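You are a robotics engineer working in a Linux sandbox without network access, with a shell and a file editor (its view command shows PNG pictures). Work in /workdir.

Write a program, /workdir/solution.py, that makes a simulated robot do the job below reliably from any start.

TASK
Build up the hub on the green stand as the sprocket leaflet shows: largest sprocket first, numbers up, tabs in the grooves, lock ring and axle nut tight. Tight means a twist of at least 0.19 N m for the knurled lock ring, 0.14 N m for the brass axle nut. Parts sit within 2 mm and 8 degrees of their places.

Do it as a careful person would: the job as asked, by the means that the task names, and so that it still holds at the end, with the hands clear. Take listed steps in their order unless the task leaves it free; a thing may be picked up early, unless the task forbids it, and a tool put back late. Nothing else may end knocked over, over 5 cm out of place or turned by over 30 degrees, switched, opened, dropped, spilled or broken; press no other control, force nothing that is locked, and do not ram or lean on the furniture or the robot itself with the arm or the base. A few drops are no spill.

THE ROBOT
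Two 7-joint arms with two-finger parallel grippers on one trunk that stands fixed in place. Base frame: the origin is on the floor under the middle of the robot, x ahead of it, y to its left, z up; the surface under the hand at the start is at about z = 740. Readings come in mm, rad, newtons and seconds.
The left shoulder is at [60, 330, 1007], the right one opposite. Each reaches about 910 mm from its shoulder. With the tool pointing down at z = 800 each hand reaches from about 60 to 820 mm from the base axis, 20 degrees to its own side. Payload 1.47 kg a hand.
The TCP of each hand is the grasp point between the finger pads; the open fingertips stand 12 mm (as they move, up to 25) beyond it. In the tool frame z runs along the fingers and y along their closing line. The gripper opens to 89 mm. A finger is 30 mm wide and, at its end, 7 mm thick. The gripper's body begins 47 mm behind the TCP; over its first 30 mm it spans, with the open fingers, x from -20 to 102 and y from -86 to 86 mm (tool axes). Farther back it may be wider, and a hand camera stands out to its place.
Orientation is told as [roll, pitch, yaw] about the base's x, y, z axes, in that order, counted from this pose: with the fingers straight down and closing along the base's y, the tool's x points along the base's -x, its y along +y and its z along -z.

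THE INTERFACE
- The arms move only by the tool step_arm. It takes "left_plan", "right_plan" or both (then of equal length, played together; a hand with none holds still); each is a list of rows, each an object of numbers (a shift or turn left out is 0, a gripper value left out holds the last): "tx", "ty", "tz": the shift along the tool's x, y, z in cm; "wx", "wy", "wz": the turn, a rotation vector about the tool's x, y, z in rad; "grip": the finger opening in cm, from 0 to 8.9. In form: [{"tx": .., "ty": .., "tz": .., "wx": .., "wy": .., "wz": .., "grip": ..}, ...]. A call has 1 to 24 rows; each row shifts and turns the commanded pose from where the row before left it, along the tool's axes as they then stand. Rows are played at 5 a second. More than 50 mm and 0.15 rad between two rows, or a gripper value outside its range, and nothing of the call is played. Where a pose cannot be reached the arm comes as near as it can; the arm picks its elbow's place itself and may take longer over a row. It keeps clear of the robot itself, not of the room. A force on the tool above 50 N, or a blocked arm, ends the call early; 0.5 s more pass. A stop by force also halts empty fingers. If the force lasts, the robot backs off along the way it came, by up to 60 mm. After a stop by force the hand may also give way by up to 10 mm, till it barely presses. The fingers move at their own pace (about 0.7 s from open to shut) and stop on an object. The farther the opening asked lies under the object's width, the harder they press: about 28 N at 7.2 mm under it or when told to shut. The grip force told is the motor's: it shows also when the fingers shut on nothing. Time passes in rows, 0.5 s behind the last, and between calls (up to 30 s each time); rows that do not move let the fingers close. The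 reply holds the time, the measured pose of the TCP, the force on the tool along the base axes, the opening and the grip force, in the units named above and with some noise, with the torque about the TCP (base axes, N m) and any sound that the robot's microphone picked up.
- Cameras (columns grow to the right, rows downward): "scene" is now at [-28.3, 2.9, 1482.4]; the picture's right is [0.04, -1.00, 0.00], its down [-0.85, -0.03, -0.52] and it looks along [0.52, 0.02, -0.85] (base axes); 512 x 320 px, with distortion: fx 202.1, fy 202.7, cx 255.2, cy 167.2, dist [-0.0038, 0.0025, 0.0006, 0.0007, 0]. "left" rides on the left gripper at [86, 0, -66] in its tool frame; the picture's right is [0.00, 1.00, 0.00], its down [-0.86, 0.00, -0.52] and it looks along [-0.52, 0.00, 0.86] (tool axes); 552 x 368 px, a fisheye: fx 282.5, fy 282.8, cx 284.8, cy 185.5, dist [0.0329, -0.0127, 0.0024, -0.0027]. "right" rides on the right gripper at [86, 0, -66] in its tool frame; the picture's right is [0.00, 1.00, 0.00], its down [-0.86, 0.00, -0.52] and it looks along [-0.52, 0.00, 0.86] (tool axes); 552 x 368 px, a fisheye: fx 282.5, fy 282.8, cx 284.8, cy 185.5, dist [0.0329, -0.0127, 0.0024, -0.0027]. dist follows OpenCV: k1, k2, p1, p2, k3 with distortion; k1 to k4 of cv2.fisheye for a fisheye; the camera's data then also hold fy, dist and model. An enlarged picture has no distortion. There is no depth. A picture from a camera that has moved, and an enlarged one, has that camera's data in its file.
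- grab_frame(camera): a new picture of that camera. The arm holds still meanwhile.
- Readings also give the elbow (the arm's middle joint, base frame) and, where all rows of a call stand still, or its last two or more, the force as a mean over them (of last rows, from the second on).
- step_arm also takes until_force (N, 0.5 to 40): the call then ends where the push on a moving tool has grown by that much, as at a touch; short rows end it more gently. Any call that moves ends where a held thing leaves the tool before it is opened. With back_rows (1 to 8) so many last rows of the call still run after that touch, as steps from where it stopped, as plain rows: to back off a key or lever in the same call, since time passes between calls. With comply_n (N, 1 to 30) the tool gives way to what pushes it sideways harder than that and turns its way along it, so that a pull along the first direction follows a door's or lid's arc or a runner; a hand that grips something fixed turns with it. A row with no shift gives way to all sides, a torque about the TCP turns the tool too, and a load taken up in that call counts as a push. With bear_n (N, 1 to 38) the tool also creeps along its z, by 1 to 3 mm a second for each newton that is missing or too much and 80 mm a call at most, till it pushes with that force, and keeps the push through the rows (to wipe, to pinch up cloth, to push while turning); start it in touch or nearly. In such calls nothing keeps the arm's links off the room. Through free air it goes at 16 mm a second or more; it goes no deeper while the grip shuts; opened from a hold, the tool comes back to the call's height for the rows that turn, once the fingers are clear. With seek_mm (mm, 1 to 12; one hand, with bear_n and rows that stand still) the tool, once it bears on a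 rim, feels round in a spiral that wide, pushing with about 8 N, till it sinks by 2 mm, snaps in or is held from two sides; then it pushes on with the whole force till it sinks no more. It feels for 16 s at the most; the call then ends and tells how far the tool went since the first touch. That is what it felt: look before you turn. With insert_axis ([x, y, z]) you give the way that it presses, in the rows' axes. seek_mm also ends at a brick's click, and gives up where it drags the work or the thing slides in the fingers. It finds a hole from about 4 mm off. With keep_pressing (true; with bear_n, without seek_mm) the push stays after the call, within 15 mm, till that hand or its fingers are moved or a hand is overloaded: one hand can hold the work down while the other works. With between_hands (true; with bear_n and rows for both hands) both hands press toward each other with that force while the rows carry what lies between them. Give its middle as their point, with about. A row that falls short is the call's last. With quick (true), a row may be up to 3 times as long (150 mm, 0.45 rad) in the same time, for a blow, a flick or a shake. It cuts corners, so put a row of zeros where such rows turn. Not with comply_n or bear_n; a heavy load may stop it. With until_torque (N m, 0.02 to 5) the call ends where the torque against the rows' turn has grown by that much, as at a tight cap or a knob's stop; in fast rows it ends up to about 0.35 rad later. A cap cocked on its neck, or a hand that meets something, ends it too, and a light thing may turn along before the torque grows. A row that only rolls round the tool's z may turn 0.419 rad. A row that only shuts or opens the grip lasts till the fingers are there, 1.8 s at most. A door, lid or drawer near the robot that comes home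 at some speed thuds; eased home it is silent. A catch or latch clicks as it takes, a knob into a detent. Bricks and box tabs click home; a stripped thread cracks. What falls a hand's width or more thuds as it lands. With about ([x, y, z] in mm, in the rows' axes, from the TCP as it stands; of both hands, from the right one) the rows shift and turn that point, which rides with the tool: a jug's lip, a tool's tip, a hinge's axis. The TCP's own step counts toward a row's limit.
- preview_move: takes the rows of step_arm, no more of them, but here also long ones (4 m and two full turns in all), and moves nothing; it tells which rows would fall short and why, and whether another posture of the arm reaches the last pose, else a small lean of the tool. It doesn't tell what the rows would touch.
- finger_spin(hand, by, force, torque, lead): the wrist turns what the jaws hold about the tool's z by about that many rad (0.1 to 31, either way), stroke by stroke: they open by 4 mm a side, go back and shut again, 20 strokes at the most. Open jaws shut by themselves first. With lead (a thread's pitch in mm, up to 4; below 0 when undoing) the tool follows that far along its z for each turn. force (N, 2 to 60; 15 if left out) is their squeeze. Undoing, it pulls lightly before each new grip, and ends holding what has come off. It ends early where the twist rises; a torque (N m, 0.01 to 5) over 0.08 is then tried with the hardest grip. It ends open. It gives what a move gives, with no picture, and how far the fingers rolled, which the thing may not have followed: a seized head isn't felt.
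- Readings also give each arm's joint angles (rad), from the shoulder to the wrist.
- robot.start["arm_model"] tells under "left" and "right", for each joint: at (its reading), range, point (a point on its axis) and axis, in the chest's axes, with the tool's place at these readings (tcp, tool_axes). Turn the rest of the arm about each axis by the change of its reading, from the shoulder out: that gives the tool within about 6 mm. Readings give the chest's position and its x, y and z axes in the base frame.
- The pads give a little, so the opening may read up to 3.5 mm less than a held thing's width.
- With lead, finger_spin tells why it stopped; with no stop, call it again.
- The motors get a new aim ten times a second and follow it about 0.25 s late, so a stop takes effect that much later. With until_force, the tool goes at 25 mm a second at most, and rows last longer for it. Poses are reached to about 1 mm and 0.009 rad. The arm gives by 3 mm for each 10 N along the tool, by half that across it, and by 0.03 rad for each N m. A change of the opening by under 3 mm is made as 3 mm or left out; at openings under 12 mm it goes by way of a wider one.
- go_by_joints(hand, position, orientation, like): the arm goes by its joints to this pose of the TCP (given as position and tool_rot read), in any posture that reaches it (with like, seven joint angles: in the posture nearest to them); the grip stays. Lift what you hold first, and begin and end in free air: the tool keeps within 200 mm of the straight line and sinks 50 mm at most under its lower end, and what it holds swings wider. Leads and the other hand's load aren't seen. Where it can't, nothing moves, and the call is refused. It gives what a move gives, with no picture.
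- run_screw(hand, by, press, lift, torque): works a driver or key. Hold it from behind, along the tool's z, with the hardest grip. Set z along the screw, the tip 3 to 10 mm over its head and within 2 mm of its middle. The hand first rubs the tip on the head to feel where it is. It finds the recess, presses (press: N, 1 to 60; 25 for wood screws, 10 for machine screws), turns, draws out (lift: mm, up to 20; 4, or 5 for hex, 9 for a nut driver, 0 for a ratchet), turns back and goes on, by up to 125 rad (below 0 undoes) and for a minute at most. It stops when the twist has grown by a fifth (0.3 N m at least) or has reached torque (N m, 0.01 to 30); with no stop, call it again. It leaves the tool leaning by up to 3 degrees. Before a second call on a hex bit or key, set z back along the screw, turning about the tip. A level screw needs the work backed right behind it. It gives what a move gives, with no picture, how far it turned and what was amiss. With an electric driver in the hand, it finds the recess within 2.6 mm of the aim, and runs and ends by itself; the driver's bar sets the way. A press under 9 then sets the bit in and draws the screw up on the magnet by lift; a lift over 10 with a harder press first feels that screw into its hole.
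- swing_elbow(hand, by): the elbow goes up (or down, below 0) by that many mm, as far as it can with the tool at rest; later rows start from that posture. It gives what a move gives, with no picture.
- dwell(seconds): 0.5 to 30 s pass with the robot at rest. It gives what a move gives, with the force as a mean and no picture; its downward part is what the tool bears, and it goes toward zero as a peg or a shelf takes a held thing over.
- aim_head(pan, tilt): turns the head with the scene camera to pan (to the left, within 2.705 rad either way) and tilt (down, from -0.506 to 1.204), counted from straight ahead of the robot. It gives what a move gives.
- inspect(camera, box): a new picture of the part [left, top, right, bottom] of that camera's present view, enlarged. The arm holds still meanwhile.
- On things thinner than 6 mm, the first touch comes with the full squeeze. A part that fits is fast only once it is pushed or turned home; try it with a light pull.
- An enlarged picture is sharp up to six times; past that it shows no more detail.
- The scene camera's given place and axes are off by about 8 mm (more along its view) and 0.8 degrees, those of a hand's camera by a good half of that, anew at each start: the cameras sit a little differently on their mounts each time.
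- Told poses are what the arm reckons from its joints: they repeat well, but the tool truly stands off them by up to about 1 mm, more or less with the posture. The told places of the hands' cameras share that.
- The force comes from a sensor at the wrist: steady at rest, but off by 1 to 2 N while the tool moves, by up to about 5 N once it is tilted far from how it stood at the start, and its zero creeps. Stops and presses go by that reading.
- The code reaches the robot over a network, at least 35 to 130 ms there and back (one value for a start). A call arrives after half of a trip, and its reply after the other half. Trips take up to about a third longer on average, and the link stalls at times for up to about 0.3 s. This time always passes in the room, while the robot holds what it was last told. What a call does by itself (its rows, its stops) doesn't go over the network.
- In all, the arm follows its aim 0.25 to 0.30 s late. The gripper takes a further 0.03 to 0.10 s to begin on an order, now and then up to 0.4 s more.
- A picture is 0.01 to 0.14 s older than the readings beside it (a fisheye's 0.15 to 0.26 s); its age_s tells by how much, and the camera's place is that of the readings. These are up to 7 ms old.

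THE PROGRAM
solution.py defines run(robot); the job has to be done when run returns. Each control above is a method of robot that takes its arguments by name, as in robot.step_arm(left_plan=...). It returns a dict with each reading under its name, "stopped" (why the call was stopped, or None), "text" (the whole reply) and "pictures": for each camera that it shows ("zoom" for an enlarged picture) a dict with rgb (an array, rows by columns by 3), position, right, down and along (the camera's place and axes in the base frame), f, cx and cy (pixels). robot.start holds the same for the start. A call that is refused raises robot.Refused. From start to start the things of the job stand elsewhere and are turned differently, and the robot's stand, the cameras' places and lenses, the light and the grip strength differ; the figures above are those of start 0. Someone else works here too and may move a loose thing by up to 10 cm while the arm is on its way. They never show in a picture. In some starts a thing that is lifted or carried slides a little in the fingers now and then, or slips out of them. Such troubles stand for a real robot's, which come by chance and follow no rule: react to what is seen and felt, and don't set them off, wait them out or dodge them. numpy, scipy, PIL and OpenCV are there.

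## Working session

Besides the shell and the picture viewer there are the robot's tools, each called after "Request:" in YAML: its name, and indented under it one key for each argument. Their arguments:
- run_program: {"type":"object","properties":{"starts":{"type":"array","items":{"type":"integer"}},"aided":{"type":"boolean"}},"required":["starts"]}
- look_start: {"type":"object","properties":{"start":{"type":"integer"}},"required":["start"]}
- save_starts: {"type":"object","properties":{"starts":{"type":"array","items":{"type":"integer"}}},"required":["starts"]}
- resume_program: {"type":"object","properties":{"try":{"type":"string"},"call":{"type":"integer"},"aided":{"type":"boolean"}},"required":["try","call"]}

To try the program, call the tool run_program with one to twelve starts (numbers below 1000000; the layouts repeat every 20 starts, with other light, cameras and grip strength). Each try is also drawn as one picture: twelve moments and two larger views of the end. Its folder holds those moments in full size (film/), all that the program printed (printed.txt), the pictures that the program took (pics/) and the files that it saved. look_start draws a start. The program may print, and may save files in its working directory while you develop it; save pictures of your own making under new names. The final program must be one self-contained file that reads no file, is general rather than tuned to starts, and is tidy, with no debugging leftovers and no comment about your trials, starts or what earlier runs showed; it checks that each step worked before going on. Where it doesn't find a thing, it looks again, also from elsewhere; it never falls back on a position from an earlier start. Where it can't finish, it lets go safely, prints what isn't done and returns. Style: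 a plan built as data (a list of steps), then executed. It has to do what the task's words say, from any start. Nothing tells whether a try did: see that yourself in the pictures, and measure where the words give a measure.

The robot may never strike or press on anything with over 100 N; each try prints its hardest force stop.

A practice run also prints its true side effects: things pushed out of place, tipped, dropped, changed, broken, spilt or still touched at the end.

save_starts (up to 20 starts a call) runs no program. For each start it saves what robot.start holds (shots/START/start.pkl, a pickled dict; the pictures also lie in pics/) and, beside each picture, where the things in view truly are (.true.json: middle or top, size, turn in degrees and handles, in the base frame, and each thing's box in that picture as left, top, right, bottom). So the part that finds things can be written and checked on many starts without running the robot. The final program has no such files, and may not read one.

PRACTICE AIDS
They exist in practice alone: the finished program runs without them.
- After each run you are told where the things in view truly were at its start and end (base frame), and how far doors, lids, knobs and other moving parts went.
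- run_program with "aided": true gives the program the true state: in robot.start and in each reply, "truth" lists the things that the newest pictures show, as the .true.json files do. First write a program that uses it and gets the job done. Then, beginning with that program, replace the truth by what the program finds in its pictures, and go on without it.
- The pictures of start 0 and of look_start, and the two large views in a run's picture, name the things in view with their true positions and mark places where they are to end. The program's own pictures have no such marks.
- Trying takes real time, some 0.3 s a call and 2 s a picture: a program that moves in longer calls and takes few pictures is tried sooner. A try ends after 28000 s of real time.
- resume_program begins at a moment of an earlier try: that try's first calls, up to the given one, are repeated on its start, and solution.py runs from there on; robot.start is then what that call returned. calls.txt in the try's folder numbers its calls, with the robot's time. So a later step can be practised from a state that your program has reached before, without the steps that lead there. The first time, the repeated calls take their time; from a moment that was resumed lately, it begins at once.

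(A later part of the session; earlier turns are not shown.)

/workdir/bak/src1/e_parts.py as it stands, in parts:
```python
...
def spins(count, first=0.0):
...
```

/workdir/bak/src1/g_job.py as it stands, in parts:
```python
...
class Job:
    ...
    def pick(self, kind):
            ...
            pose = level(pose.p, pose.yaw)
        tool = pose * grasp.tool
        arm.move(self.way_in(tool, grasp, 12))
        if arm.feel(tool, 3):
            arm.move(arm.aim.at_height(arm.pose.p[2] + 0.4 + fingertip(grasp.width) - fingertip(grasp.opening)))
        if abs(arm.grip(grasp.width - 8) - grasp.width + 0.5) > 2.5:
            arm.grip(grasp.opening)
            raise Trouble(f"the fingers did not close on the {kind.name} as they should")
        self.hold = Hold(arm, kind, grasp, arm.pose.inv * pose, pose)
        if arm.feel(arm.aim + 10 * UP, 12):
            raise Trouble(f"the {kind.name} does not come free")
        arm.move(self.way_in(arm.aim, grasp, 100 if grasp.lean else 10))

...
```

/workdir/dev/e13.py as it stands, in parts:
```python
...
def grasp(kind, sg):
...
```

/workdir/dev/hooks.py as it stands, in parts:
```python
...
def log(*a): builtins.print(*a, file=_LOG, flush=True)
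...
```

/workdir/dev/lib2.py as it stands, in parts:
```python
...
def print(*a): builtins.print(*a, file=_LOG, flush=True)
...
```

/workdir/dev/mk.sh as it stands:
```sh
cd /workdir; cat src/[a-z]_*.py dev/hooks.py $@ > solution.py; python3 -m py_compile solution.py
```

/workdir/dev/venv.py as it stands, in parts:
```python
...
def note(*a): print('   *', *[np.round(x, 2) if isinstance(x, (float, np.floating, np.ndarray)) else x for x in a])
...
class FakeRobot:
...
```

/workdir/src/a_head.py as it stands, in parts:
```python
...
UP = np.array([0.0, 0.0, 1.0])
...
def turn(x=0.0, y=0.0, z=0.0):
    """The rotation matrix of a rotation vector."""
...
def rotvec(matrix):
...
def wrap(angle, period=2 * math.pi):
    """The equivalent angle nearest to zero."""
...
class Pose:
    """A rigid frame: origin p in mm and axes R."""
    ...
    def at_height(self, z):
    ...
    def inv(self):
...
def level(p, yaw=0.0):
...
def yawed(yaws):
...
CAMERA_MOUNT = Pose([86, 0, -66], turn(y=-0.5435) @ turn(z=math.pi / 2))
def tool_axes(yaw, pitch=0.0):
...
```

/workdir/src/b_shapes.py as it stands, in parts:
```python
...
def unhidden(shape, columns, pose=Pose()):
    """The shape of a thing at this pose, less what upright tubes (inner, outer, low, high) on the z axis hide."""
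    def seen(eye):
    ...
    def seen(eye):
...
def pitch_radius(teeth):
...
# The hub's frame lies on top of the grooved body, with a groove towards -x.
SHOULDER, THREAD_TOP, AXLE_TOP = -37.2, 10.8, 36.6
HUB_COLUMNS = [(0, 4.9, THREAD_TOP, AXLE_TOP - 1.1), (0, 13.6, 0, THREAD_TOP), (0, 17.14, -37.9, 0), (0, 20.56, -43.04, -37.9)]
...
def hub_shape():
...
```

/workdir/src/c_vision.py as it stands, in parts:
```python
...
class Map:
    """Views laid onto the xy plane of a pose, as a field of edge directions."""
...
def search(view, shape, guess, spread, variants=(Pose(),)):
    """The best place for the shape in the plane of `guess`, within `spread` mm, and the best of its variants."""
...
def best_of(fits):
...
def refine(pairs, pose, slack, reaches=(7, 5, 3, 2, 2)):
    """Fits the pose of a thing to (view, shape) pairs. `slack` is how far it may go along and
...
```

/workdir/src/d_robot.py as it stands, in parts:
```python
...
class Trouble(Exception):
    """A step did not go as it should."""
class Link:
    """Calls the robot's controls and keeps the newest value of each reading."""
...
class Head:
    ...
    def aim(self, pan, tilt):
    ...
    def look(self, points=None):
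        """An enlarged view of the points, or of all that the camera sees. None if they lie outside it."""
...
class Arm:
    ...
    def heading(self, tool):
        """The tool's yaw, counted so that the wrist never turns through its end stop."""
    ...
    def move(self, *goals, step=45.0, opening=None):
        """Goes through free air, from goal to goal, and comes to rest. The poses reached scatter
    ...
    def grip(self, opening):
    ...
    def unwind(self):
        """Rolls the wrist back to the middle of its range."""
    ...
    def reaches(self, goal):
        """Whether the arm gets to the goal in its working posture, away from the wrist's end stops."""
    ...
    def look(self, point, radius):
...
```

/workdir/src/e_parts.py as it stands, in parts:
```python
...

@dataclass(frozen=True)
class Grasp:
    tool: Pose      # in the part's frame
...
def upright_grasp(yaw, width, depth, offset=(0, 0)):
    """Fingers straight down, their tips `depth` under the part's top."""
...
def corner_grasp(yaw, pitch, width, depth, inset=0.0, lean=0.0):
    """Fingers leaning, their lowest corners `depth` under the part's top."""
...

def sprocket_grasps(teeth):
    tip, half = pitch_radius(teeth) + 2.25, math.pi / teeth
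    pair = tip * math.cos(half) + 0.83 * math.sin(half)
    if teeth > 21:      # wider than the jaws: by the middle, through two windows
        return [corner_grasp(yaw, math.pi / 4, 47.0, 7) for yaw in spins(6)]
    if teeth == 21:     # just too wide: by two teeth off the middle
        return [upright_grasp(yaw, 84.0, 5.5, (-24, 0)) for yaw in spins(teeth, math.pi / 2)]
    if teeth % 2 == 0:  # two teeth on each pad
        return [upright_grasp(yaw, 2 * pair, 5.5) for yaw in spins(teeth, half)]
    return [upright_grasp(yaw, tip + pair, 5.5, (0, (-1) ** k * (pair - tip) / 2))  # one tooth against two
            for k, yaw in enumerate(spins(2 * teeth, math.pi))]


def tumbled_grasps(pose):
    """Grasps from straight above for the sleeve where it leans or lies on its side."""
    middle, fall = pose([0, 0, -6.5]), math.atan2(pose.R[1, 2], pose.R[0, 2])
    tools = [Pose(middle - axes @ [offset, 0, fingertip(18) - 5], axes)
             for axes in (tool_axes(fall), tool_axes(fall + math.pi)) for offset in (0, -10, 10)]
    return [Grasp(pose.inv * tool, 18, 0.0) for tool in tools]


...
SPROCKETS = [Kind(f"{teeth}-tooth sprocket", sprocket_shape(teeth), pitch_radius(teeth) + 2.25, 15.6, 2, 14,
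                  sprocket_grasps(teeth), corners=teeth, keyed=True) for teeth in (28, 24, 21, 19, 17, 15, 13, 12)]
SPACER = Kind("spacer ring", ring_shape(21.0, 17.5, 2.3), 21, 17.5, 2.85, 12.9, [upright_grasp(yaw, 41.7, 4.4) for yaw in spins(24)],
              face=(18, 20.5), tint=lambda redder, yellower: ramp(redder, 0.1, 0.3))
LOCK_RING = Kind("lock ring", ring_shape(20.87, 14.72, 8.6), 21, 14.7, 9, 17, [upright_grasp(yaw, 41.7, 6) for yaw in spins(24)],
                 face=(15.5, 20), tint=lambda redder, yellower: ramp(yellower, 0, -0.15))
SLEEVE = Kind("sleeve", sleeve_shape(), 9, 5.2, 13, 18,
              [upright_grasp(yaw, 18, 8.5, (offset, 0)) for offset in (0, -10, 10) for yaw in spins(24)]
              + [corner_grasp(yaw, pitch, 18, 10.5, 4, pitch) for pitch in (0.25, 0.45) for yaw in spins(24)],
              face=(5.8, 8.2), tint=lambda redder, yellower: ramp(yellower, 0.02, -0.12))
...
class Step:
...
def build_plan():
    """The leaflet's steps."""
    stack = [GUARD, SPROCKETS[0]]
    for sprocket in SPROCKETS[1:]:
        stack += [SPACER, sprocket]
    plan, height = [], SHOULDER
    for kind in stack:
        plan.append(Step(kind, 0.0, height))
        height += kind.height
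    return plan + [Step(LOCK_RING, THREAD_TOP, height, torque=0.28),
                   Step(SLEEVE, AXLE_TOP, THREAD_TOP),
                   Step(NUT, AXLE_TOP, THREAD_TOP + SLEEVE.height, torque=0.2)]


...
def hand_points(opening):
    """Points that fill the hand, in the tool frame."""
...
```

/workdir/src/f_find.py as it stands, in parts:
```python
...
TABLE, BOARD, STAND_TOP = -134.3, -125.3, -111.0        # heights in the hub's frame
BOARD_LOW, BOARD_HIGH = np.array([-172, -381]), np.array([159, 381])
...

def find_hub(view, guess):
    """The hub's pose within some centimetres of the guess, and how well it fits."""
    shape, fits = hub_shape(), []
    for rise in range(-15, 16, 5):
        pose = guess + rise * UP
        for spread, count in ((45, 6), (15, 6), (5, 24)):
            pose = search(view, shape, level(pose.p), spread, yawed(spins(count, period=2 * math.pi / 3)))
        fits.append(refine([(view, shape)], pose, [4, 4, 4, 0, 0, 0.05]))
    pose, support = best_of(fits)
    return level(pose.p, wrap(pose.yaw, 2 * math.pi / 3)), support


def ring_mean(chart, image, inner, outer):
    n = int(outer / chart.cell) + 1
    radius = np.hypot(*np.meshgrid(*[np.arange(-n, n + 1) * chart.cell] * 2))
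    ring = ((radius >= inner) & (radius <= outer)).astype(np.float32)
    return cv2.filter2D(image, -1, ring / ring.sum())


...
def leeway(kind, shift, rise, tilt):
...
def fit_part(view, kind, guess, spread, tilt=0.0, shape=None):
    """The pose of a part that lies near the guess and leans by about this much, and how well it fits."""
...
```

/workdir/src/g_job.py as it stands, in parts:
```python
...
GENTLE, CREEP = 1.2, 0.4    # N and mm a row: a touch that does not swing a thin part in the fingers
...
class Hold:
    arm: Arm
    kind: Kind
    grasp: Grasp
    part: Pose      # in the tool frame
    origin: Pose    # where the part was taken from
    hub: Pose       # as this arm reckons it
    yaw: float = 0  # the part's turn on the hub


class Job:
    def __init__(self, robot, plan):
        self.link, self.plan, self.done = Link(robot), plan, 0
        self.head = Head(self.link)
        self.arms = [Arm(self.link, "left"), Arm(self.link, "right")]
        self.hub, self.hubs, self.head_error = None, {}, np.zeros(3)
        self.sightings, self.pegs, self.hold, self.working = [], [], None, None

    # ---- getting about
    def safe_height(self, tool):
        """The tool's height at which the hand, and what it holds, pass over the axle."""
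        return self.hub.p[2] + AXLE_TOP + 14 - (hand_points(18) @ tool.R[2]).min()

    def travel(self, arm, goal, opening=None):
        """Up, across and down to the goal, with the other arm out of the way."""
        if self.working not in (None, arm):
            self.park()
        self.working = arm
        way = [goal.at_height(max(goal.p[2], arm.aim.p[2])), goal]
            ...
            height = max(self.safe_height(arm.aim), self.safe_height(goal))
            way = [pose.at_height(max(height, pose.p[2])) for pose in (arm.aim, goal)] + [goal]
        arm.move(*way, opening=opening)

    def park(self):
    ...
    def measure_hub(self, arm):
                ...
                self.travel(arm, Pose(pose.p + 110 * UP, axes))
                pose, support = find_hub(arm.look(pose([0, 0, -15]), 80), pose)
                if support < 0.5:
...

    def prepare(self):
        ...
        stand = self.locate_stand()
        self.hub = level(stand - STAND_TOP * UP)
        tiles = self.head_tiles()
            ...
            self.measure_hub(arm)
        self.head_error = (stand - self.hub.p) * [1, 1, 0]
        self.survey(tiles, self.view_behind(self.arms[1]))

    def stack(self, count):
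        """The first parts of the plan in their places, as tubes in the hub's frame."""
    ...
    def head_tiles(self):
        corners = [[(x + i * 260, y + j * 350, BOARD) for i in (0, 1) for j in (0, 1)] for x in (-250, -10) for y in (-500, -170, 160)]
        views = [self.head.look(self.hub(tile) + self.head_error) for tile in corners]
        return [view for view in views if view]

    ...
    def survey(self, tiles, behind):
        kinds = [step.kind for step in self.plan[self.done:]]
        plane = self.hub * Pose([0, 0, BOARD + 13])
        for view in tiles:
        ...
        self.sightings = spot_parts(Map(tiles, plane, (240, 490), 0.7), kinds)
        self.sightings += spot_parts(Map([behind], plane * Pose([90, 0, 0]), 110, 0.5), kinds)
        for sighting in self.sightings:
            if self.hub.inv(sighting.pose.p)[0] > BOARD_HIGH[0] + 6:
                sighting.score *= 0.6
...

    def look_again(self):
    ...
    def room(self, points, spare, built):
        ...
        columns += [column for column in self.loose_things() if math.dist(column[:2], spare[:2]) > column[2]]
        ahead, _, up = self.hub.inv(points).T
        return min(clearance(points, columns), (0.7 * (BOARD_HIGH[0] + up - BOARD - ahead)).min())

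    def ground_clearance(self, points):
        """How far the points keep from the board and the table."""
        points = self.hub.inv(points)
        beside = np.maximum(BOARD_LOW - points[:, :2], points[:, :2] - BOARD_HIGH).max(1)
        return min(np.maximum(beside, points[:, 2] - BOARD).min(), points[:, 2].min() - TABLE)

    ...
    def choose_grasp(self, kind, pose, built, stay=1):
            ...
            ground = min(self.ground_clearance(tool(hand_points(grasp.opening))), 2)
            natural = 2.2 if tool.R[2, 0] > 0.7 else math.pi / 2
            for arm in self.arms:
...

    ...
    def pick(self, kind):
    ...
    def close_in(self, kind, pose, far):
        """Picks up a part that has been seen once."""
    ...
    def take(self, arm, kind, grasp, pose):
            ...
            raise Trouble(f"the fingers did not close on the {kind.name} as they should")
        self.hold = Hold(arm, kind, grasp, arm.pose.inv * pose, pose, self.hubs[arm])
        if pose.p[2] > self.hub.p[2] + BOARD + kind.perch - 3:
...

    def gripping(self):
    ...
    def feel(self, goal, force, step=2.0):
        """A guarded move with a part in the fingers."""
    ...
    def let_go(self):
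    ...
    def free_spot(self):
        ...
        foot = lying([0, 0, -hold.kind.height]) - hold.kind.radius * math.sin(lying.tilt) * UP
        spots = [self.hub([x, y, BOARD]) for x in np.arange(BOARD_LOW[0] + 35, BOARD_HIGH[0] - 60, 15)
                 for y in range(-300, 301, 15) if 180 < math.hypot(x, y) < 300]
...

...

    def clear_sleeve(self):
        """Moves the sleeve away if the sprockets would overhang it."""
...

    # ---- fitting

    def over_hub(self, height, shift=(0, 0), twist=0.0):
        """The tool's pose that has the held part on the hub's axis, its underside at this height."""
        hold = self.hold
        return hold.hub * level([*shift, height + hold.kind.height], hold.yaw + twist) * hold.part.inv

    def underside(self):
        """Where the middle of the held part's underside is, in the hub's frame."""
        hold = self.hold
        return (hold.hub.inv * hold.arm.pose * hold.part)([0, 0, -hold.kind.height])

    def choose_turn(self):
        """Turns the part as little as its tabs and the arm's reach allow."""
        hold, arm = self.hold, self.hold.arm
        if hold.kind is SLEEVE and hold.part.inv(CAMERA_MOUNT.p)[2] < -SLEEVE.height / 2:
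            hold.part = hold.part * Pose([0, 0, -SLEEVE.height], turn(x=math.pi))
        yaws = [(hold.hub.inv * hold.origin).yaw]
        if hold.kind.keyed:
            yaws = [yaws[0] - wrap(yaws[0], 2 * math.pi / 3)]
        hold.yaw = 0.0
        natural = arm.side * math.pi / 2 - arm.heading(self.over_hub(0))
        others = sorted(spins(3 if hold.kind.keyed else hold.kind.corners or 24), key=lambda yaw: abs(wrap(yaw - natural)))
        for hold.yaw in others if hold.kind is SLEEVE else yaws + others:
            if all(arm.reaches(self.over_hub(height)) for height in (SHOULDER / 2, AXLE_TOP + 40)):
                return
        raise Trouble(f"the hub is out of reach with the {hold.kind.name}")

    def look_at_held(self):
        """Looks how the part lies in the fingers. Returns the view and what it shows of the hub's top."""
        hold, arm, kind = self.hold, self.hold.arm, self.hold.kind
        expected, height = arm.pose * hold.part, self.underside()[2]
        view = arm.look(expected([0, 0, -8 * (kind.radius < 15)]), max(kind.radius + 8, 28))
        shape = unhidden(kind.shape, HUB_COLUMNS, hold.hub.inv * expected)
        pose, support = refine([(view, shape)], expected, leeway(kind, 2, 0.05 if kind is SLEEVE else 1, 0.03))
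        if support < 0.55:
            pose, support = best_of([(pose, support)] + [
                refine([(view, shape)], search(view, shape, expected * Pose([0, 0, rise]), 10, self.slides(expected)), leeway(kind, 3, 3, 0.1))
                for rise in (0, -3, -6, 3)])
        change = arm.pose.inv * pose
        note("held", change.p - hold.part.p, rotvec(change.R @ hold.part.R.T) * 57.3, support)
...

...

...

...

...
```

View /tmp/a.png

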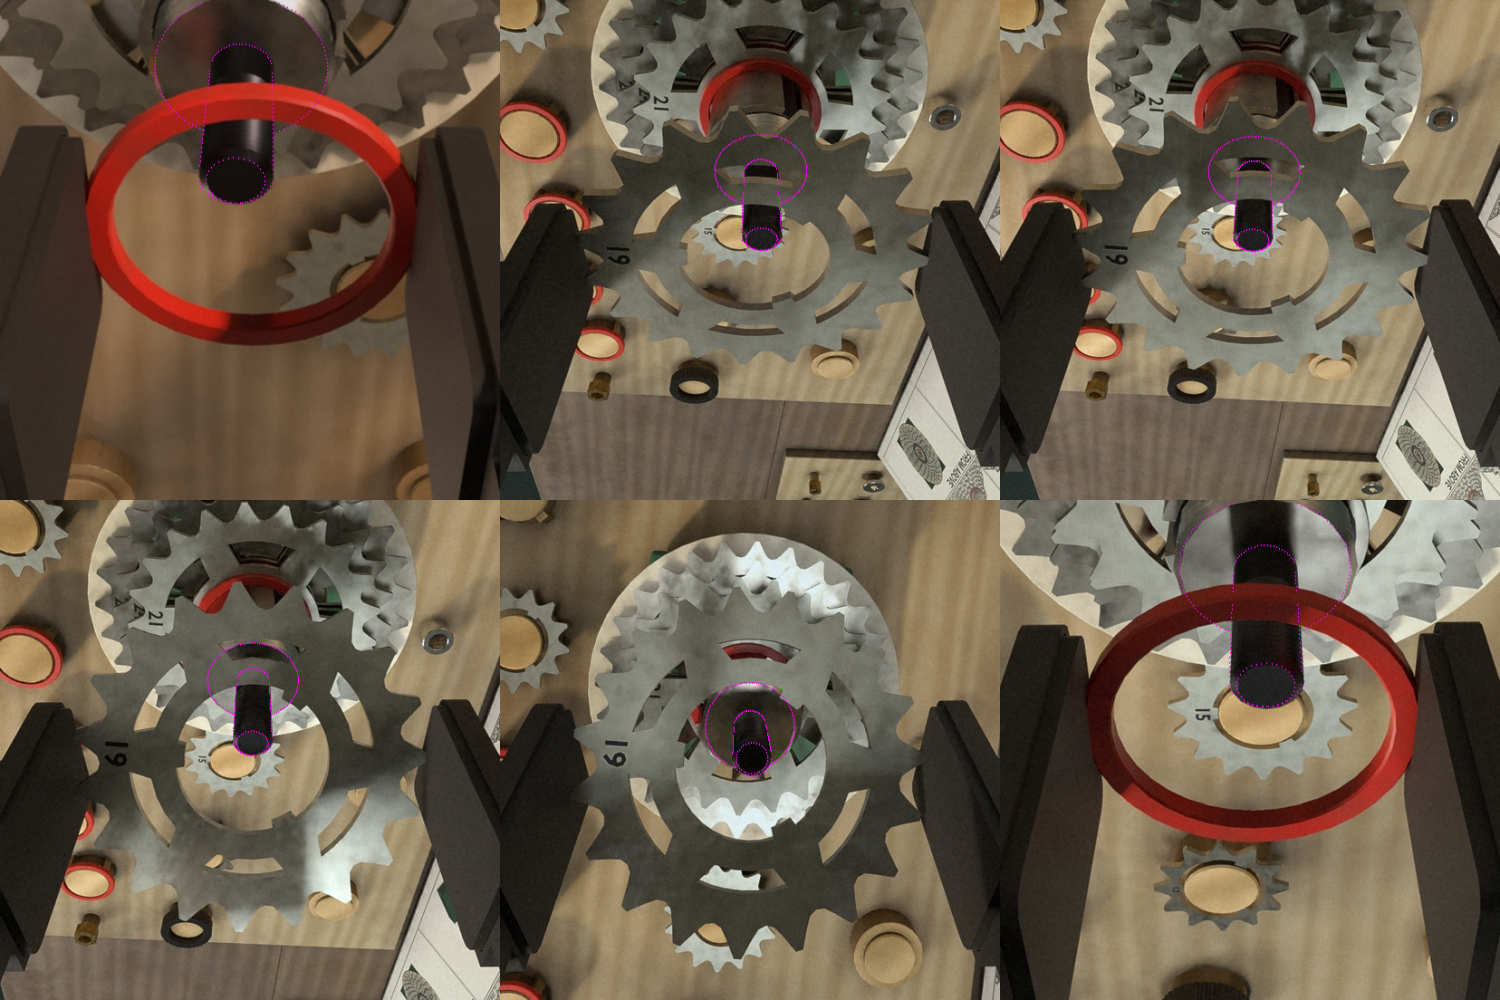

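```bash
cd /workdir && cp -r src bak/src3 && python3 - <<'E'
import re
p='src/e_parts.py'; s=open(p).read()
a=s.index('def sprocket_grasps'); b=s.index('def tumbled_grasps')
s=s[:a]+'''def rim_grasps(radius, directions, depth):
    """Grasps across a rim, in the directions in which it is narrowest and lies flat on the pads."""
    half = math.pi / directions
    return [upright_grasp(yaw, 2 * radius * math.cos(half), depth) for yaw in spins(directions, math.pi / 2 + half)]


def sprocket_grasps(teeth):
    if teeth > 21:      # wider than the jaws: by the middle, through two windows
        return [corner_grasp(yaw, math.pi / 4, 47.0, 7) for yaw in spins(6)]
    return rim_grasps(pitch_radius(teeth) + 2.25, 12 if teeth >= 19 else 18, 5.5)


'''+s[b:]
s=s.replace("[upright_grasp(yaw, 41.7, 4.4) for yaw in spins(24)]","rim_grasps(21, 18, 4.4)").replace("[upright_grasp(yaw, 41.7, 6) for yaw in spins(24)]","rim_grasps(21, 12, 6)")
s=s.replace("plan.append(Step(kind, 0.0, height))","plan.append(Step(kind, BODY_TOP, height))")
open(p,'w').write(s)
p='src/b_shapes.py'; s=open(p).read()
s=s.replace("SHOULDER, THREAD_TOP, AXLE_TOP = -37.2, 10.8, 36.6","SHOULDER, BODY_TOP, THREAD_TOP, AXLE_TOP = -37.2, 0.8, 10.8, 36.6")
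open(p,'w').write(s)
p='src/f_find.py'; s=open(p).read()
a=s.index('def find_hub'); b=s.index('def ring_mean')
s=s[:a]+'''def find_hub(view, shape, guess, reach, rises):
    """The hub's pose within reach of the guess, and how well it fits."""
    fits = []
    for rise in rises:
        pose = guess + rise * UP
        for spread, count in ((reach, 6), (15, 6), (5, 24)):
            pose = search(view, shape, level(pose.p), spread, yawed(spins(count, period=2 * math.pi / 3)))
        fits.append(refine([(view, shape)], pose, [4, 4, 4 if len(rises) > 1 else 0, 0, 0, 0.05]))
    pose, support = best_of(fits)
    return level(pose.p, wrap(pose.yaw, 2 * math.pi / 3)), support


'''+s[b:]
open(p,'w').write(s)

p='src/g_job.py'; s=open(p).read()
s=s.replace("""    hub: Pose       # as this arm reckons it
""","")
s=s.replace("""        self.hub, self.hubs, self.head_error = None, {}, np.zeros(3)
        self.sightings, self.pegs, self.hold, self.working = [], [], None, None
""","""        self.hub, self.hubs = None, {}      # as last seen, and as each arm reckons it
        self.bench, self.head_error = None, np.zeros(3)
        self.sightings, self.duds, self.pegs, self.hold, self.working = [], [], [], None, None
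""")
s=s.replace("AXLE_TOP + 14 - (hand_points(18)","AXLE_TOP + 20 - (hand_points(18)")
s=s.replace("arm.move(*way, opening=opening)","arm.move(*way, step=30 if self.hold else 45, opening=opening)")
s=s.replace("find_hub(arm.look(pose([0, 0, -15]), 80), pose)","find_hub(arm.look(pose([0, 0, -15]), 80), shape, pose, 45, range(-15, 16, 5))")
s=s.replace("""        self.head_error = (stand - self.hub.p) * [1, 1, 0]
""","""        self.bench, self.head_error = self.hub, (stand - self.hub.p) * [1, 1, 0]
""")
s=s.replace("self.hub = level(stand - STAND_TOP * UP)","self.hub = self.bench = level(stand - STAND_TOP * UP)")
s=s.replace("self.head.look(self.hub(tile) + self.head_error)","self.head.look(self.bench(tile) + self.head_error)")
s=s.replace("plane = self.hub * Pose([0, 0, BOARD + 13])","plane = self.bench * Pose([0, 0, BOARD + 13])")
s=s.replace("Map([behind], plane * Pose([90, 0, 0]), 110, 0.5)","Map([behind], self.hub * Pose([90, 0, BOARD + 13]), 110, 0.5)")
s=s.replace("if self.hub.inv(sighting.pose.p)[0] > BOARD_HIGH[0] + 6:","if self.bench.inv(sighting.pose.p)[0] > BOARD_HIGH[0] + 6:")
s=s.replace("ahead, _, up = self.hub.inv(points).T","ahead, _, up = self.bench.inv(points).T")
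s=s.replace("""        points = self.hub.inv(points)
        beside""","""        points = self.bench.inv(points)
        beside""")
s=s.replace("spots = [self.hub([x, y, BOARD])","spots = [self.bench([x, y, BOARD])")
s=s.replace("natural = 2.2 if tool.R[2, 0] > 0.7 else math.pi / 2","natural = math.pi / 2 - 0.2 * tool.R[2, 0]")
s=s.replace("arm.pose.inv * pose, pose, self.hubs[arm])","arm.pose.inv * pose, pose)")
a=s.index('    # ---- fitting')
s=s[:a]+'''    # ---- fitting

    def over_hub(self, height, shift=(0, 0), twist=0.0):
        """The tool's pose that has the held part on the hub's axis, its underside at this height."""
        hold = self.hold
        return self.hubs[hold.arm] * level([*shift, height + hold.kind.height], hold.yaw + twist) * hold.part.inv

    def underside(self):
        """Where the middle of the held part's underside is, in the hub's frame."""
        hold = self.hold
        return (self.hubs[hold.arm].inv * hold.arm.pose * hold.part)([0, 0, -hold.kind.height])

    def choose_turn(self):
        """Turns the part as little as its tabs and the arm's reach allow."""
        hold, arm = self.hold, self.hold.arm
        if hold.kind is SLEEVE and hold.part.inv(CAMERA_MOUNT.p)[2] < -SLEEVE.height / 2:
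            hold.part = hold.part * Pose([0, 0, -SLEEVE.height], turn(x=math.pi))
        yaws = [(self.hub.inv * hold.origin).yaw]
        if hold.kind.keyed:
            yaws = [yaws[0] - wrap(yaws[0], 2 * math.pi / 3)]
        hold.yaw = 0.0
        natural = arm.side * math.pi / 2 - arm.heading(self.over_hub(0))
        others = sorted(spins(3 if hold.kind.keyed else hold.kind.corners or 24), key=lambda yaw: abs(wrap(yaw - natural)))
        for hold.yaw in others if hold.kind is SLEEVE else yaws + others:
            if all(map(arm.reaches, (self.over_hub(SHOULDER / 2), self.over_hub(AXLE_TOP + 40), self.viewpoint()))):
                return
        raise Trouble(f"the hub is out of reach with the {hold.kind.name}")

    def viewpoint(self):
        """The tool's pose from which its camera sees the hub past the held part, or through its bore."""
        tool = self.over_hub(AXLE_TOP + 10)
        away = (self.hub.p - tool(CAMERA_MOUNT.p)) * [1, 1, 0]
        distance = np.linalg.norm(away)
        return tool + away / distance * (self.hold.kind.radius + 4) if distance > 40 else tool

    def look_at_held(self):
        """Looks how the part lies in the fingers."""
        hold, arm, kind = self.hold, self.hold.arm, self.hold.kind
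        expected = arm.pose * hold.part
        view = arm.look(expected.p, kind.radius + 10)
        shape = unhidden(kind.shape, HUB_COLUMNS, self.hubs[arm].inv * expected)
        pose, support = refine([(view, shape)], expected, leeway(kind, 2, 0.05 if kind is SLEEVE else 1, 0.03))
        if support < 0.55:
            pose, support = best_of([(pose, support)] + [
                refine([(view, shape)], search(view, shape, expected * Pose([0, 0, rise]), 10, self.slides(expected)), leeway(kind, 3, 3, 0.1))
                for rise in (0, -3, -6, 3)])
        change = arm.pose.inv * pose
        note("held", change.p - hold.part.p, rotvec(change.R @ hold.part.R.T) * 57.3, support)
        if support < 0.35:
            raise Trouble(f"the {kind.name} is not seen in the fingers")
        hold.part = arm.pose.inv * pose

    def slides(self, pose):
        """How a part at this pose may have swung about the closing line of the fingers."""
        axis = pose.R.T @ self.hold.arm.pose.R[:, 1]
        return [Pose(R=turn(*angle * axis)) for angle in np.arange(-0.4, 0.41, 0.05)]

    def look_at_hub(self):
        """Finds the hub's axis from the very place from which the held part was seen."""
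        arm, kind = self.hold.arm, self.hold.kind
        hub, (x, y, z) = self.hubs[arm], self.underside()
        cover = (kind.bore - 0.5, kind.radius + 1, z, z + kind.height)
        shape = unhidden(unhidden(hub_top_shape, HUB_COLUMNS + self.stack(self.done)), [cover], Pose([-x, -y, 0]))
        view = arm.look(hub([0, 0, 18]), 28)
        starts = hub, search(view, shape, hub, 8)
        pose, support = best_of(refine([(view, shape)], start, [1, 1, 0, 0, 0, 0], (4, 3, 2, 2)) for start in starts)
        note("hub", pose.p - self.bench.p, support)
        if support > 0.55:
            self.hub = self.hubs[arm] = pose
            return
        shape = unhidden(hub_shape(), self.stack(self.done))
        pose, support = find_hub(arm.look(hub.p, 130), shape, hub, 110, [0])
        if support > 0.5:
            self.hub, self.hubs = pose, {each: pose * hub.inv * old for each, old in self.hubs.items()}
        raise Trouble("the hub is not where it was")

    def line_up(self, step):
        """Brings the held part over the mouth of its shaft."""
        arm = self.hold.arm
        self.choose_turn()
        self.travel(arm, self.viewpoint())
        self.look_at_held()
        self.look_at_hub()
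        arm.move(self.viewpoint(), self.over_hub(AXLE_TOP + 10), self.over_hub(max(step.mouth, THREAD_TOP) + 4), step=12)

    def feel_rim(self, step):
        """The height of the grooved body's rim, felt with the sprocket's tabs beside the grooves."""
        self.hold.arm.move(self.over_hub(THREAD_TOP + 4, twist=0.15))
        self.feel(self.over_hub(step.mouth - 3, twist=0.15), GENTLE, CREEP)
        height = self.underside()[2]
        note("rim", self.underside())
        if abs(height - step.mouth) > 2:
            raise Trouble("the hub's rim is not felt where it should be")
        self.hold.arm.move(self.over_hub(height + 1.5, twist=0.15), self.over_hub(height + 1.5))
        return height

    def enter(self, step):
        """Brings the held part onto its shaft, pecking round the mouth till it goes on."""
        self.line_up(step)
        shallow = step.mouth - step.seat < 3
        rim = self.feel_rim(step) if shallow else step.mouth
        shift, pecks = (0, 0), []
        while len(pecks) < 12:
            touched = self.feel(self.over_hub(max(step.seat - 1.5, rim - 5), shift), GENTLE, CREEP)
            *place, height = self.underside()
            note("peck", np.array(shift), touched, self.underside())
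            if height < rim - (1.5 if shallow else 3):
                return
            pecks.append([*place, min(height, rim + 0.5)])
            if len(pecks) % 4 == 3:
                self.look_at_held()
            shift, hover = likeliest_axis(np.array(pecks)), max(height + 0.8, rim + 1.5)
            self.hold.arm.move(self.hold.arm.aim + (hover - height) * UP, self.over_hub(hover, shift))
        raise Trouble(f"the {step.kind.name} does not go onto the hub")

    def slide_on(self, step):
        """Lowers the part till it or the fingers come to rest, easing it where it rubs."""
        self.enter(step)
        hold, arm = self.hold, self.hold.arm
        overhang = self.underside()[2] - (self.hubs[arm].inv * arm.pose)(hand_points(hold.grasp.width))[:, 2].min()
        lowest = step.seat + max(overhang, 0)
        for _ in range(4):
            if self.underside()[2] < lowest + 1.5:
                break
            self.feel(self.over_hub(lowest - 0.5, self.underside()[:2]), 2.5, step=1.2)
            note("down", self.underside(), step.seat, overhang)
        if self.underside()[2] > lowest + 4:
            raise Trouble(f"the {step.kind.name} jams on the hub")
        self.let_go()

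    def screw_on(self, step):
        self.enter(step)
        self.feel(self.over_hub(step.seat - 1, self.underside()[:2]), 3, step=1)
        note("thread", self.underside(), step.seat)
        arm, start = self.hold.arm, self.hold.arm.pose.p[2]
        turned = 0.0
        for _ in range(5):
            reply = self.link("finger_spin", hand=arm.name, by=31, torque=step.torque, lead=1.0)
            turned += reply["fingers rolled"]
            arm.unwind()
            note("spun", turned / 6.283, self.underside(), reply["stopped"])
            if reply["stopped"]:
                break
            arm.move(arm.aim.at_height(start - turned / (2 * math.pi)))
        self.let_go()

    def seen_on_hub(self, step):
        """The pose of the part wherever it has stayed on its shaft, or None; and the view of it."""
        arm, kind = self.working, step.kind
        hub, span = self.hubs[arm], step.mouth - step.seat
        view = arm.look(hub([0, 0, step.top + span / 2]), kind.radius + 8 + span / 3)

        def fit(rise, tilt):
            place = Pose([0, 0, step.top + rise])
            shape = unhidden(kind.shape, HUB_COLUMNS, place)
            return refine([(view, shape)], fit_part(view, kind, hub * place, 2, tilt, shape)[0], leeway(kind, 1, 1, 0.1), (3, 2, 2))

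        pose, support = fit(0, 0)
        if support < 0.6:
            pose, support = best_of([(pose, support)] + [fit(rise, tilt) for rise in np.arange(2, span + 13, 4) for tilt in (0, 0.2)])
        note("seat", kind.name, (hub.inv * pose).p - [0, 0, step.top], pose.tilt * 57.3, (hub.inv * pose).yaw * 57.3, support)
        return pose if support > 0.4 else None, view

    def is_home(self, step, pose):
        place = self.hubs[self.working].inv * pose
        askew = step.kind.keyed and abs(wrap(place.yaw, 2 * math.pi / 3)) > 0.08
        return abs(place.p[2] - step.top) < 2 and place.tilt < 0.05 and not askew

    def fit(self, step):
        """Carries out one step of the plan and checks it, trying again where it goes wrong."""
        for _ in range(5):
            try:
                if not self.hold:
                    self.pick(step.kind)
                (self.screw_on if step.torque else self.slide_on)(step)
                pose, view = self.seen_on_hub(step)
                if pose is None:
                    raise Trouble(f"the {step.kind.name} is not on the hub")
                if self.is_home(step, pose):
                    return True
                note("TROUBLE not home")
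                if step.torque:
                    return True
                self.close_in(step.kind, pose, view)
            except Trouble as trouble:
                note("TROUBLE", trouble)
                self.recover()
        return False

    def recover(self):
        if self.hold and self.gripping():
            self.hold.arm.move(self.hold.arm.aim + 45 * UP, step=10)
            return
        self.hold = None
        arm = self.working
        arm.grip(min(89, arm.opening + 8))
        arm.move(arm.aim + 45 * UP, step=20)
        self.look_again()

    def carry_out(self):
        self.prepare()
        try:
            self.clear_sleeve()
        except Trouble as trouble:
            note("TROUBLE", trouble)
            self.recover()
        for step in self.plan:
            note("=====", self.done, step.kind.name)
            if not self.fit(step):
                print("gave up at", step.kind.name)
                break
            self.done += 1
        self.park()


def run(robot):
    Job(robot, build_plan()).carry_out()
'''
s=s.replace('''@dataclass
class Hold:''','''def likeliest_axis(pecks):
    """Where to try next after pecks (x, y, height) that landed on a shaft's bevelled rim. Its axis
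    is near where it was seen, not just where they were, and nearer to the deeper ones."""
    spots = np.mgrid[-2.5:2.55:0.1, -2.5:2.55:0.1].reshape(2, -1).T
    apart = np.linalg.norm(spots[:, None] - pecks[:, :2], axis=2)
    cost = (spots ** 2).sum(1) / 0.7 ** 2 - 2 * np.log(1 - 0.9 * np.exp(-(apart / 0.4) ** 2)).sum(1)
    cost += len(pecks) * np.var(pecks[:, 2] - np.minimum(apart, 2), axis=1) / 0.35 ** 2
    return spots[cost.argmin()]


@dataclass
class Hold:''')
open(p,'w').write(s)
E
cat > dev/t5.py <<'E'

def run(robot):
    job = Job(robot, build_plan()); job.carry_out()
    if job.done == len(job.plan):
        arm = job.arms[1]
        job.travel(arm, Pose(job.hub.p + [0, -75, 25], tool_axes(-1.57, 1.2)), opening=89)
        arm.move(Pose(job.hub.p + [0, -85, -45], tool_axes(-1.57, 1.0)) + 40 * UP)
        arm.look(job.hub([0, 0, 0]), 45); job.park()
E
sh dev/mk.sh; cat > /tmp/q.py <<'E'
exec(open('dev/venv.py').read())
link=Link(FakeRobot(3)); arm=Arm(link,'right')
T=Pose([435,-115,900],tool_axes(-1.57,1.2)); print(T(CAMERA_MOUNT.p), T.R[:,2])
print(likeliest_axis(np.array([[.2,.1,-1]])), likeliest_axis(np.array([[.9,.18,36.4],[.18,-.2,36.19],[.18,-.5,35.59]])))
for k in SPROCKETS+[SPACER,LOCK_RING]: print(k.name,k.grasps[0].width,k.grasps[0].opening)
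E
python3 /tmp/q.py
```

```text
[ 435.02 -145.35 1004.07] [-0.    0.93 -0.36]
[-0.3 -0.2] [-0.5 -0.2]
28-tooth sprocket 47.0 53.0
24-tooth sprocket 47.0 53.0
21-tooth sprocket 86.65390904679306 89.0
19-tooth sprocket 78.87680705068193 84.87680705068193
17-tooth sprocket 72.49743779172407 78.49743779172407
15-tooth sprocket 64.58726353099546 70.58726353099546
13-tooth sprocket 56.6933976130658 62.6933976130658
12-tooth sprocket 52.75519801081618 58.75519801081618
spacer ring 41.361925626512736 47.361925626512736
lock ring 40.56888470414087 46.56888470414087
```

```bash
cd /workdir && cat > dev/t5.py <<'E'

def side_view(job):
    for arm in job.arms:
        for h in (0.5, 0.0, 1.0, 1.57, 2.2, 3.14):
            R = tool_axes(arm.side * h, -0.55); back = turn(z=arm.side * h) @ [-1, 0, 0]
            T = Pose(job.hub.p + 200 * back + 25 * UP - R @ CAMERA_MOUNT.p, R)
            if arm.reaches(T) and arm.reaches(T + 100 * UP):
                job.travel(arm, T, opening=89); arm.look(job.hub([0, 0, 2]), 42); note('side view'); job.park(); return

def run(robot):
    job = Job(robot, build_plan()); job.carry_out()
    if job.done == len(job.plan): side_view(job)
E
sh dev/mk.sh dev/t5.py
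```

```text
(no output)
```

Request:
run_program:
  starts: [0,1,3,5]
  aided: true

```text
start 0: the program ran to its end; ended at 970 s after 497 calls; force stops 0; side effects: cs spacer is still touched; picture: runs/031_start0/film.png
truly, at the start (base frame, mm): spoke guard middle [518.0, 270.0, 762.0], turned -90.0 degrees; twenty-eight-tooth sprocket middle [522.0, 120.0, 762.0], turned -90.0 degrees; spacer ring middle [302.0, 181.0, 760.0], turned -90.0 degrees; twenty-four-tooth sprocket middle [525.0, -340.0, 762.0], turned -90.0 degrees; spacer ring middle [308.0, 111.0, 760.0], turned -90.0 degrees; twenty-one-tooth sprocket middle [360.0, 265.0, 762.0], turned -90.0 degrees; spacer ring middle [308.0, 41.0, 760.0], turned -90.0 degrees; nineteen-tooth sprocket middle [535.0, -210.0, 762.0], turned -90.0 degrees; spacer ring middle [308.0, -123.0, 760.0], turned -90.0 degrees; seventeen-tooth sprocket middle [395.0, 139.0, 762.0], turned -90.0 degrees; spacer ring middle [315.0, -191.0, 760.0], turned -90.0 degrees; fifteen-tooth sprocket middle [435.0, -191.0, 762.0], turned -90.0 degrees; spacer ring middle [318.0, -259.0, 760.0], turned -90.0 degrees; thirteen-tooth sprocket middle [312.0, -41.0, 762.0], turned -90.0 degrees; spacer ring middle [330.0, -327.0, 760.0], turned -90.0 degrees; twelve-tooth sprocket middle [418.0, -286.0, 762.0], turned -90.0 degrees
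truly, at the end (base frame, mm): spoke guard middle [435.0, -40.0, 838.0], turned -91.0 degrees; twenty-eight-tooth sprocket middle [435.0, -40.0, 840.0], turned -90.0 degrees; spacer ring middle [435.0, -40.0, 842.0], turned -90.0 degrees; twenty-four-tooth sprocket middle [435.0, -40.0, 845.0], turned -89.0 degrees; spacer ring middle [435.0, -41.0, 847.0], turned -90.0 degrees; twenty-one-tooth sprocket middle [435.0, -40.0, 850.0], turned -90.0 degrees; spacer ring middle [435.0, -40.0, 852.0], turned -89.0 degrees; nineteen-tooth sprocket middle [435.0, -40.0, 855.0], turned -90.0 degrees; spacer ring middle [435.0, -40.0, 857.0], turned -90.0 degrees; seventeen-tooth sprocket middle [435.0, -41.0, 859.0], turned -90.0 degrees; spacer ring middle [435.0, -40.0, 862.0], turned -90.0 degrees; fifteen-tooth sprocket middle [435.0, -41.0, 864.0], turned -91.0 degrees; spacer ring middle [435.0, -41.0, 867.0], turned -91.0 degrees; thirteen-tooth sprocket middle [435.0, -41.0, 869.0], turned -90.0 degrees; spacer ring middle [280.0, -480.0, 1000.0], turned -100.0 degrees; twelve-tooth sprocket middle [418.0, -286.0, 762.0], turned -90.0 degrees
gave up at spacer ring

start 1: the program ran to its end; ended at 1020 s after 537 calls; force stops 0; side effects: cs spacer is still touched; picture: runs/031_start1/film.png
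truly, at the start (base frame, mm): spoke guard middle [468.0, 370.0, 762.0], turned -90.0 degrees; twenty-eight-tooth sprocket middle [472.0, 220.0, 762.0], turned -90.0 degrees; spacer ring middle [252.0, 281.0, 760.0], turned -90.0 degrees; twenty-four-tooth sprocket middle [475.0, -240.0, 762.0], turned -90.0 degrees; spacer ring middle [258.0, 211.0, 760.0], turned -90.0 degrees; twenty-one-tooth sprocket middle [310.0, 365.0, 762.0], turned -90.0 degrees; spacer ring middle [258.0, 141.0, 760.0], turned -90.0 degrees; nineteen-tooth sprocket middle [485.0, -110.0, 762.0], turned -90.0 degrees; spacer ring middle [258.0, -23.0, 760.0], turned -90.0 degrees; seventeen-tooth sprocket middle [345.0, 239.0, 762.0], turned -90.0 degrees; spacer ring middle [265.0, -91.0, 760.0], turned -90.0 degrees; fifteen-tooth sprocket middle [385.0, -91.0, 762.0], turned -90.0 degrees; spacer ring middle [268.0, -159.0, 760.0], turned -90.0 degrees; thirteen-tooth sprocket middle [262.0, 59.0, 762.0], turned -90.0 degrees; spacer ring middle [280.0, -227.0, 760.0], turned -90.0 degrees; twelve-tooth sprocket middle [368.0, -186.0, 762.0], turned -90.0 degrees
truly, at the end (base frame, mm): spoke guard middle [385.0, 60.0, 838.0], turned -91.0 degrees; twenty-eight-tooth sprocket middle [385.0, 60.0, 840.0], turned -92.0 degrees; spacer ring middle [385.0, 59.0, 842.0], turned -90.0 degrees; twenty-four-tooth sprocket middle [385.0, 60.0, 845.0], turned -90.0 degrees; spacer ring middle [385.0, 59.0, 847.0], turned -90.0 degrees; twenty-one-tooth sprocket middle [385.0, 60.0, 850.0], turned -90.0 degrees; spacer ring middle [385.0, 59.0, 852.0], turned -90.0 degrees; nineteen-tooth sprocket middle [385.0, 60.0, 855.0], turned -90.0 degrees; spacer ring middle [385.0, 59.0, 857.0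], turned -91.0 degrees; seventeen-tooth sprocket middle [385.0, 59.0, 859.0], turned -91.0 degrees; spacer ring middle [385.0, 60.0, 862.0], turned -91.0 degrees; fifteen-tooth sprocket middle [385.0, 59.0, 864.0], turned -90.0 degrees; spacer ring middle [385.0, 59.0, 867.0], turned -90.0 degrees; thirteen-tooth sprocket middle [385.0, 59.0, 869.0], turned -90.0 degrees; spacer ring middle [280.0, -479.0, 1000.0], turned -80.0 degrees; twelve-tooth sprocket middle [368.0, -186.0, 762.0], turned -90.0 degrees
gave up at spacer ring

start 3: the program ran to its end; ended at 1236 s after 522 calls; force stops 0; side effects: none; picture: runs/031_start3/film.png
truly, at the start (base frame, mm): spoke guard middle [568.0, 270.0, 762.0], turned -90.0 degrees; twenty-eight-tooth sprocket middle [572.0, 120.0, 762.0], turned -90.0 degrees; spacer ring middle [352.0, 181.0, 760.0], turned -90.0 degrees; twenty-four-tooth sprocket middle [575.0, -340.0, 762.0], turned -90.0 degrees; spacer ring middle [358.0, 111.0, 760.0], turned -90.0 degrees; twenty-one-tooth sprocket middle [410.0, 265.0, 762.0], turned -90.0 degrees; spacer ring middle [358.0, 41.0, 760.0], turned -90.0 degrees; nineteen-tooth sprocket middle [585.0, -210.0, 762.0], turned -90.0 degrees; spacer ring middle [358.0, -123.0, 760.0], turned -90.0 degrees; seventeen-tooth sprocket middle [445.0, 139.0, 762.0], turned -90.0 degrees; spacer ring middle [365.0, -190.0, 760.0], turned -90.0 degrees; fifteen-tooth sprocket middle [485.0, -191.0, 762.0], turned -90.0 degrees; spacer ring middle [368.0, -258.0, 760.0], turned -90.0 degrees; thirteen-tooth sprocket middle [362.0, -41.0, 762.0], turned -90.0 degrees; spacer ring middle [380.0, -326.0, 760.0], turned -90.0 degrees; twelve-tooth sprocket middle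 [468.0, -286.0, 762.0], turned -90.0 degrees
truly, at the end (base frame, mm): spoke guard middle [485.0, -40.0, 838.0], turned -90.0 degrees; twenty-eight-tooth sprocket middle [485.0, -40.0, 840.0], turned -90.0 degrees; spacer ring middle [485.0, -40.0, 842.0], turned -90.0 degrees; twenty-four-tooth sprocket middle [485.0, -40.0, 845.0], turned -90.0 degrees; spacer ring middle [485.0, -41.0, 847.0], turned -91.0 degrees; twenty-one-tooth sprocket middle [485.0, -40.0, 850.0], turned -89.0 degrees; spacer ring middle [485.0, -41.0, 852.0], turned -90.0 degrees; nineteen-tooth sprocket middle [485.0, -40.0, 855.0], turned -90.0 degrees; spacer ring middle [485.0, -41.0, 857.0], turned -90.0 degrees; seventeen-tooth sprocket middle [485.0, -41.0, 859.0], turned -90.0 degrees; spacer ring middle [485.0, -41.0, 862.0], turned -90.0 degrees; fifteen-tooth sprocket middle [485.0, -41.0, 864.0], turned -90.0 degrees; spacer ring middle [485.0, -41.0, 867.0], turned -90.0 degrees; thirteen-tooth sprocket middle [485.0, -41.0, 869.0], turned -90.0 degrees; spacer ring middle [485.0, -41.0, 872.0], turned -89.0 degrees; twelve-tooth sprocket middle [485.0, -41.0, 874.0], turned -90.0 degrees

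start 5: the program ran to its end; ended at 1175 s after 515 calls; force stops 0; side effects: none; picture: runs/031_start5/film.png
truly, at the start (base frame, mm): spoke guard middle [518.0, 220.0, 762.0], turned -90.0 degrees; twenty-eight-tooth sprocket middle [522.0, 70.0, 762.0], turned -90.0 degrees; spacer ring middle [302.0, 131.0, 760.0], turned -90.0 degrees; twenty-four-tooth sprocket middle [525.0, -390.0, 762.0], turned -90.0 degrees; spacer ring middle [308.0, 61.0, 760.0], turned -90.0 degrees; twenty-one-tooth sprocket middle [360.0, 215.0, 762.0], turned -90.0 degrees; spacer ring middle [308.0, -9.0, 760.0], turned -90.0 degrees; nineteen-tooth sprocket middle [535.0, -260.0, 762.0], turned -90.0 degrees; spacer ring middle [308.0, -173.0, 760.0], turned -90.0 degrees; seventeen-tooth sprocket middle [395.0, 89.0, 762.0], turned -90.0 degrees; spacer ring middle [315.0, -241.0, 760.0], turned -90.0 degrees; fifteen-tooth sprocket middle [435.0, -241.0, 762.0], turned -90.0 degrees; spacer ring middle [318.0, -309.0, 760.0], turned -90.0 degrees; thirteen-tooth sprocket middle [312.0, -91.0, 762.0], turned -90.0 degrees; spacer ring middle [330.0, -377.0, 760.0], turned -90.0 degrees; twelve-tooth sprocket middle [418.0, -336.0, 762.0], turned -90.0 degrees
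truly, at the end (base frame, mm): spoke guard middle [435.0, -90.0, 838.0], turned -90.0 degrees; twenty-eight-tooth sprocket middle [435.0, -90.0, 840.0], turned -90.0 degrees; spacer ring middle [435.0, -90.0, 842.0], turned -89.0 degrees; twenty-four-tooth sprocket middle [435.0, -90.0, 845.0], turned -90.0 degrees; spacer ring middle [435.0, -90.0, 847.0], turned -89.0 degrees; twenty-one-tooth sprocket middle [435.0, -90.0, 850.0], turned -90.0 degrees; spacer ring middle [435.0, -90.0, 852.0], turned -89.0 degrees; nineteen-tooth sprocket middle [435.0, -90.0, 855.0], turned -90.0 degrees; spacer ring middle [435.0, -91.0, 857.0], turned -91.0 degrees; seventeen-tooth sprocket middle [435.0, -91.0, 859.0], turned -90.0 degrees; spacer ring middle [435.0, -90.0, 862.0], turned -91.0 degrees; fifteen-tooth sprocket middle [435.0, -91.0, 864.0], turned -89.0 degrees; spacer ring middle [435.0, -91.0, 867.0], turned -93.0 degrees; thirteen-tooth sprocket middle [435.0, -91.0, 869.0], turned -90.0 degrees; spacer ring middle [435.0, -91.0, 872.0], turned -91.0 degrees; twelve-tooth sprocket middle [435.0, -91.0, 874.0], turned -90.0 degrees
```

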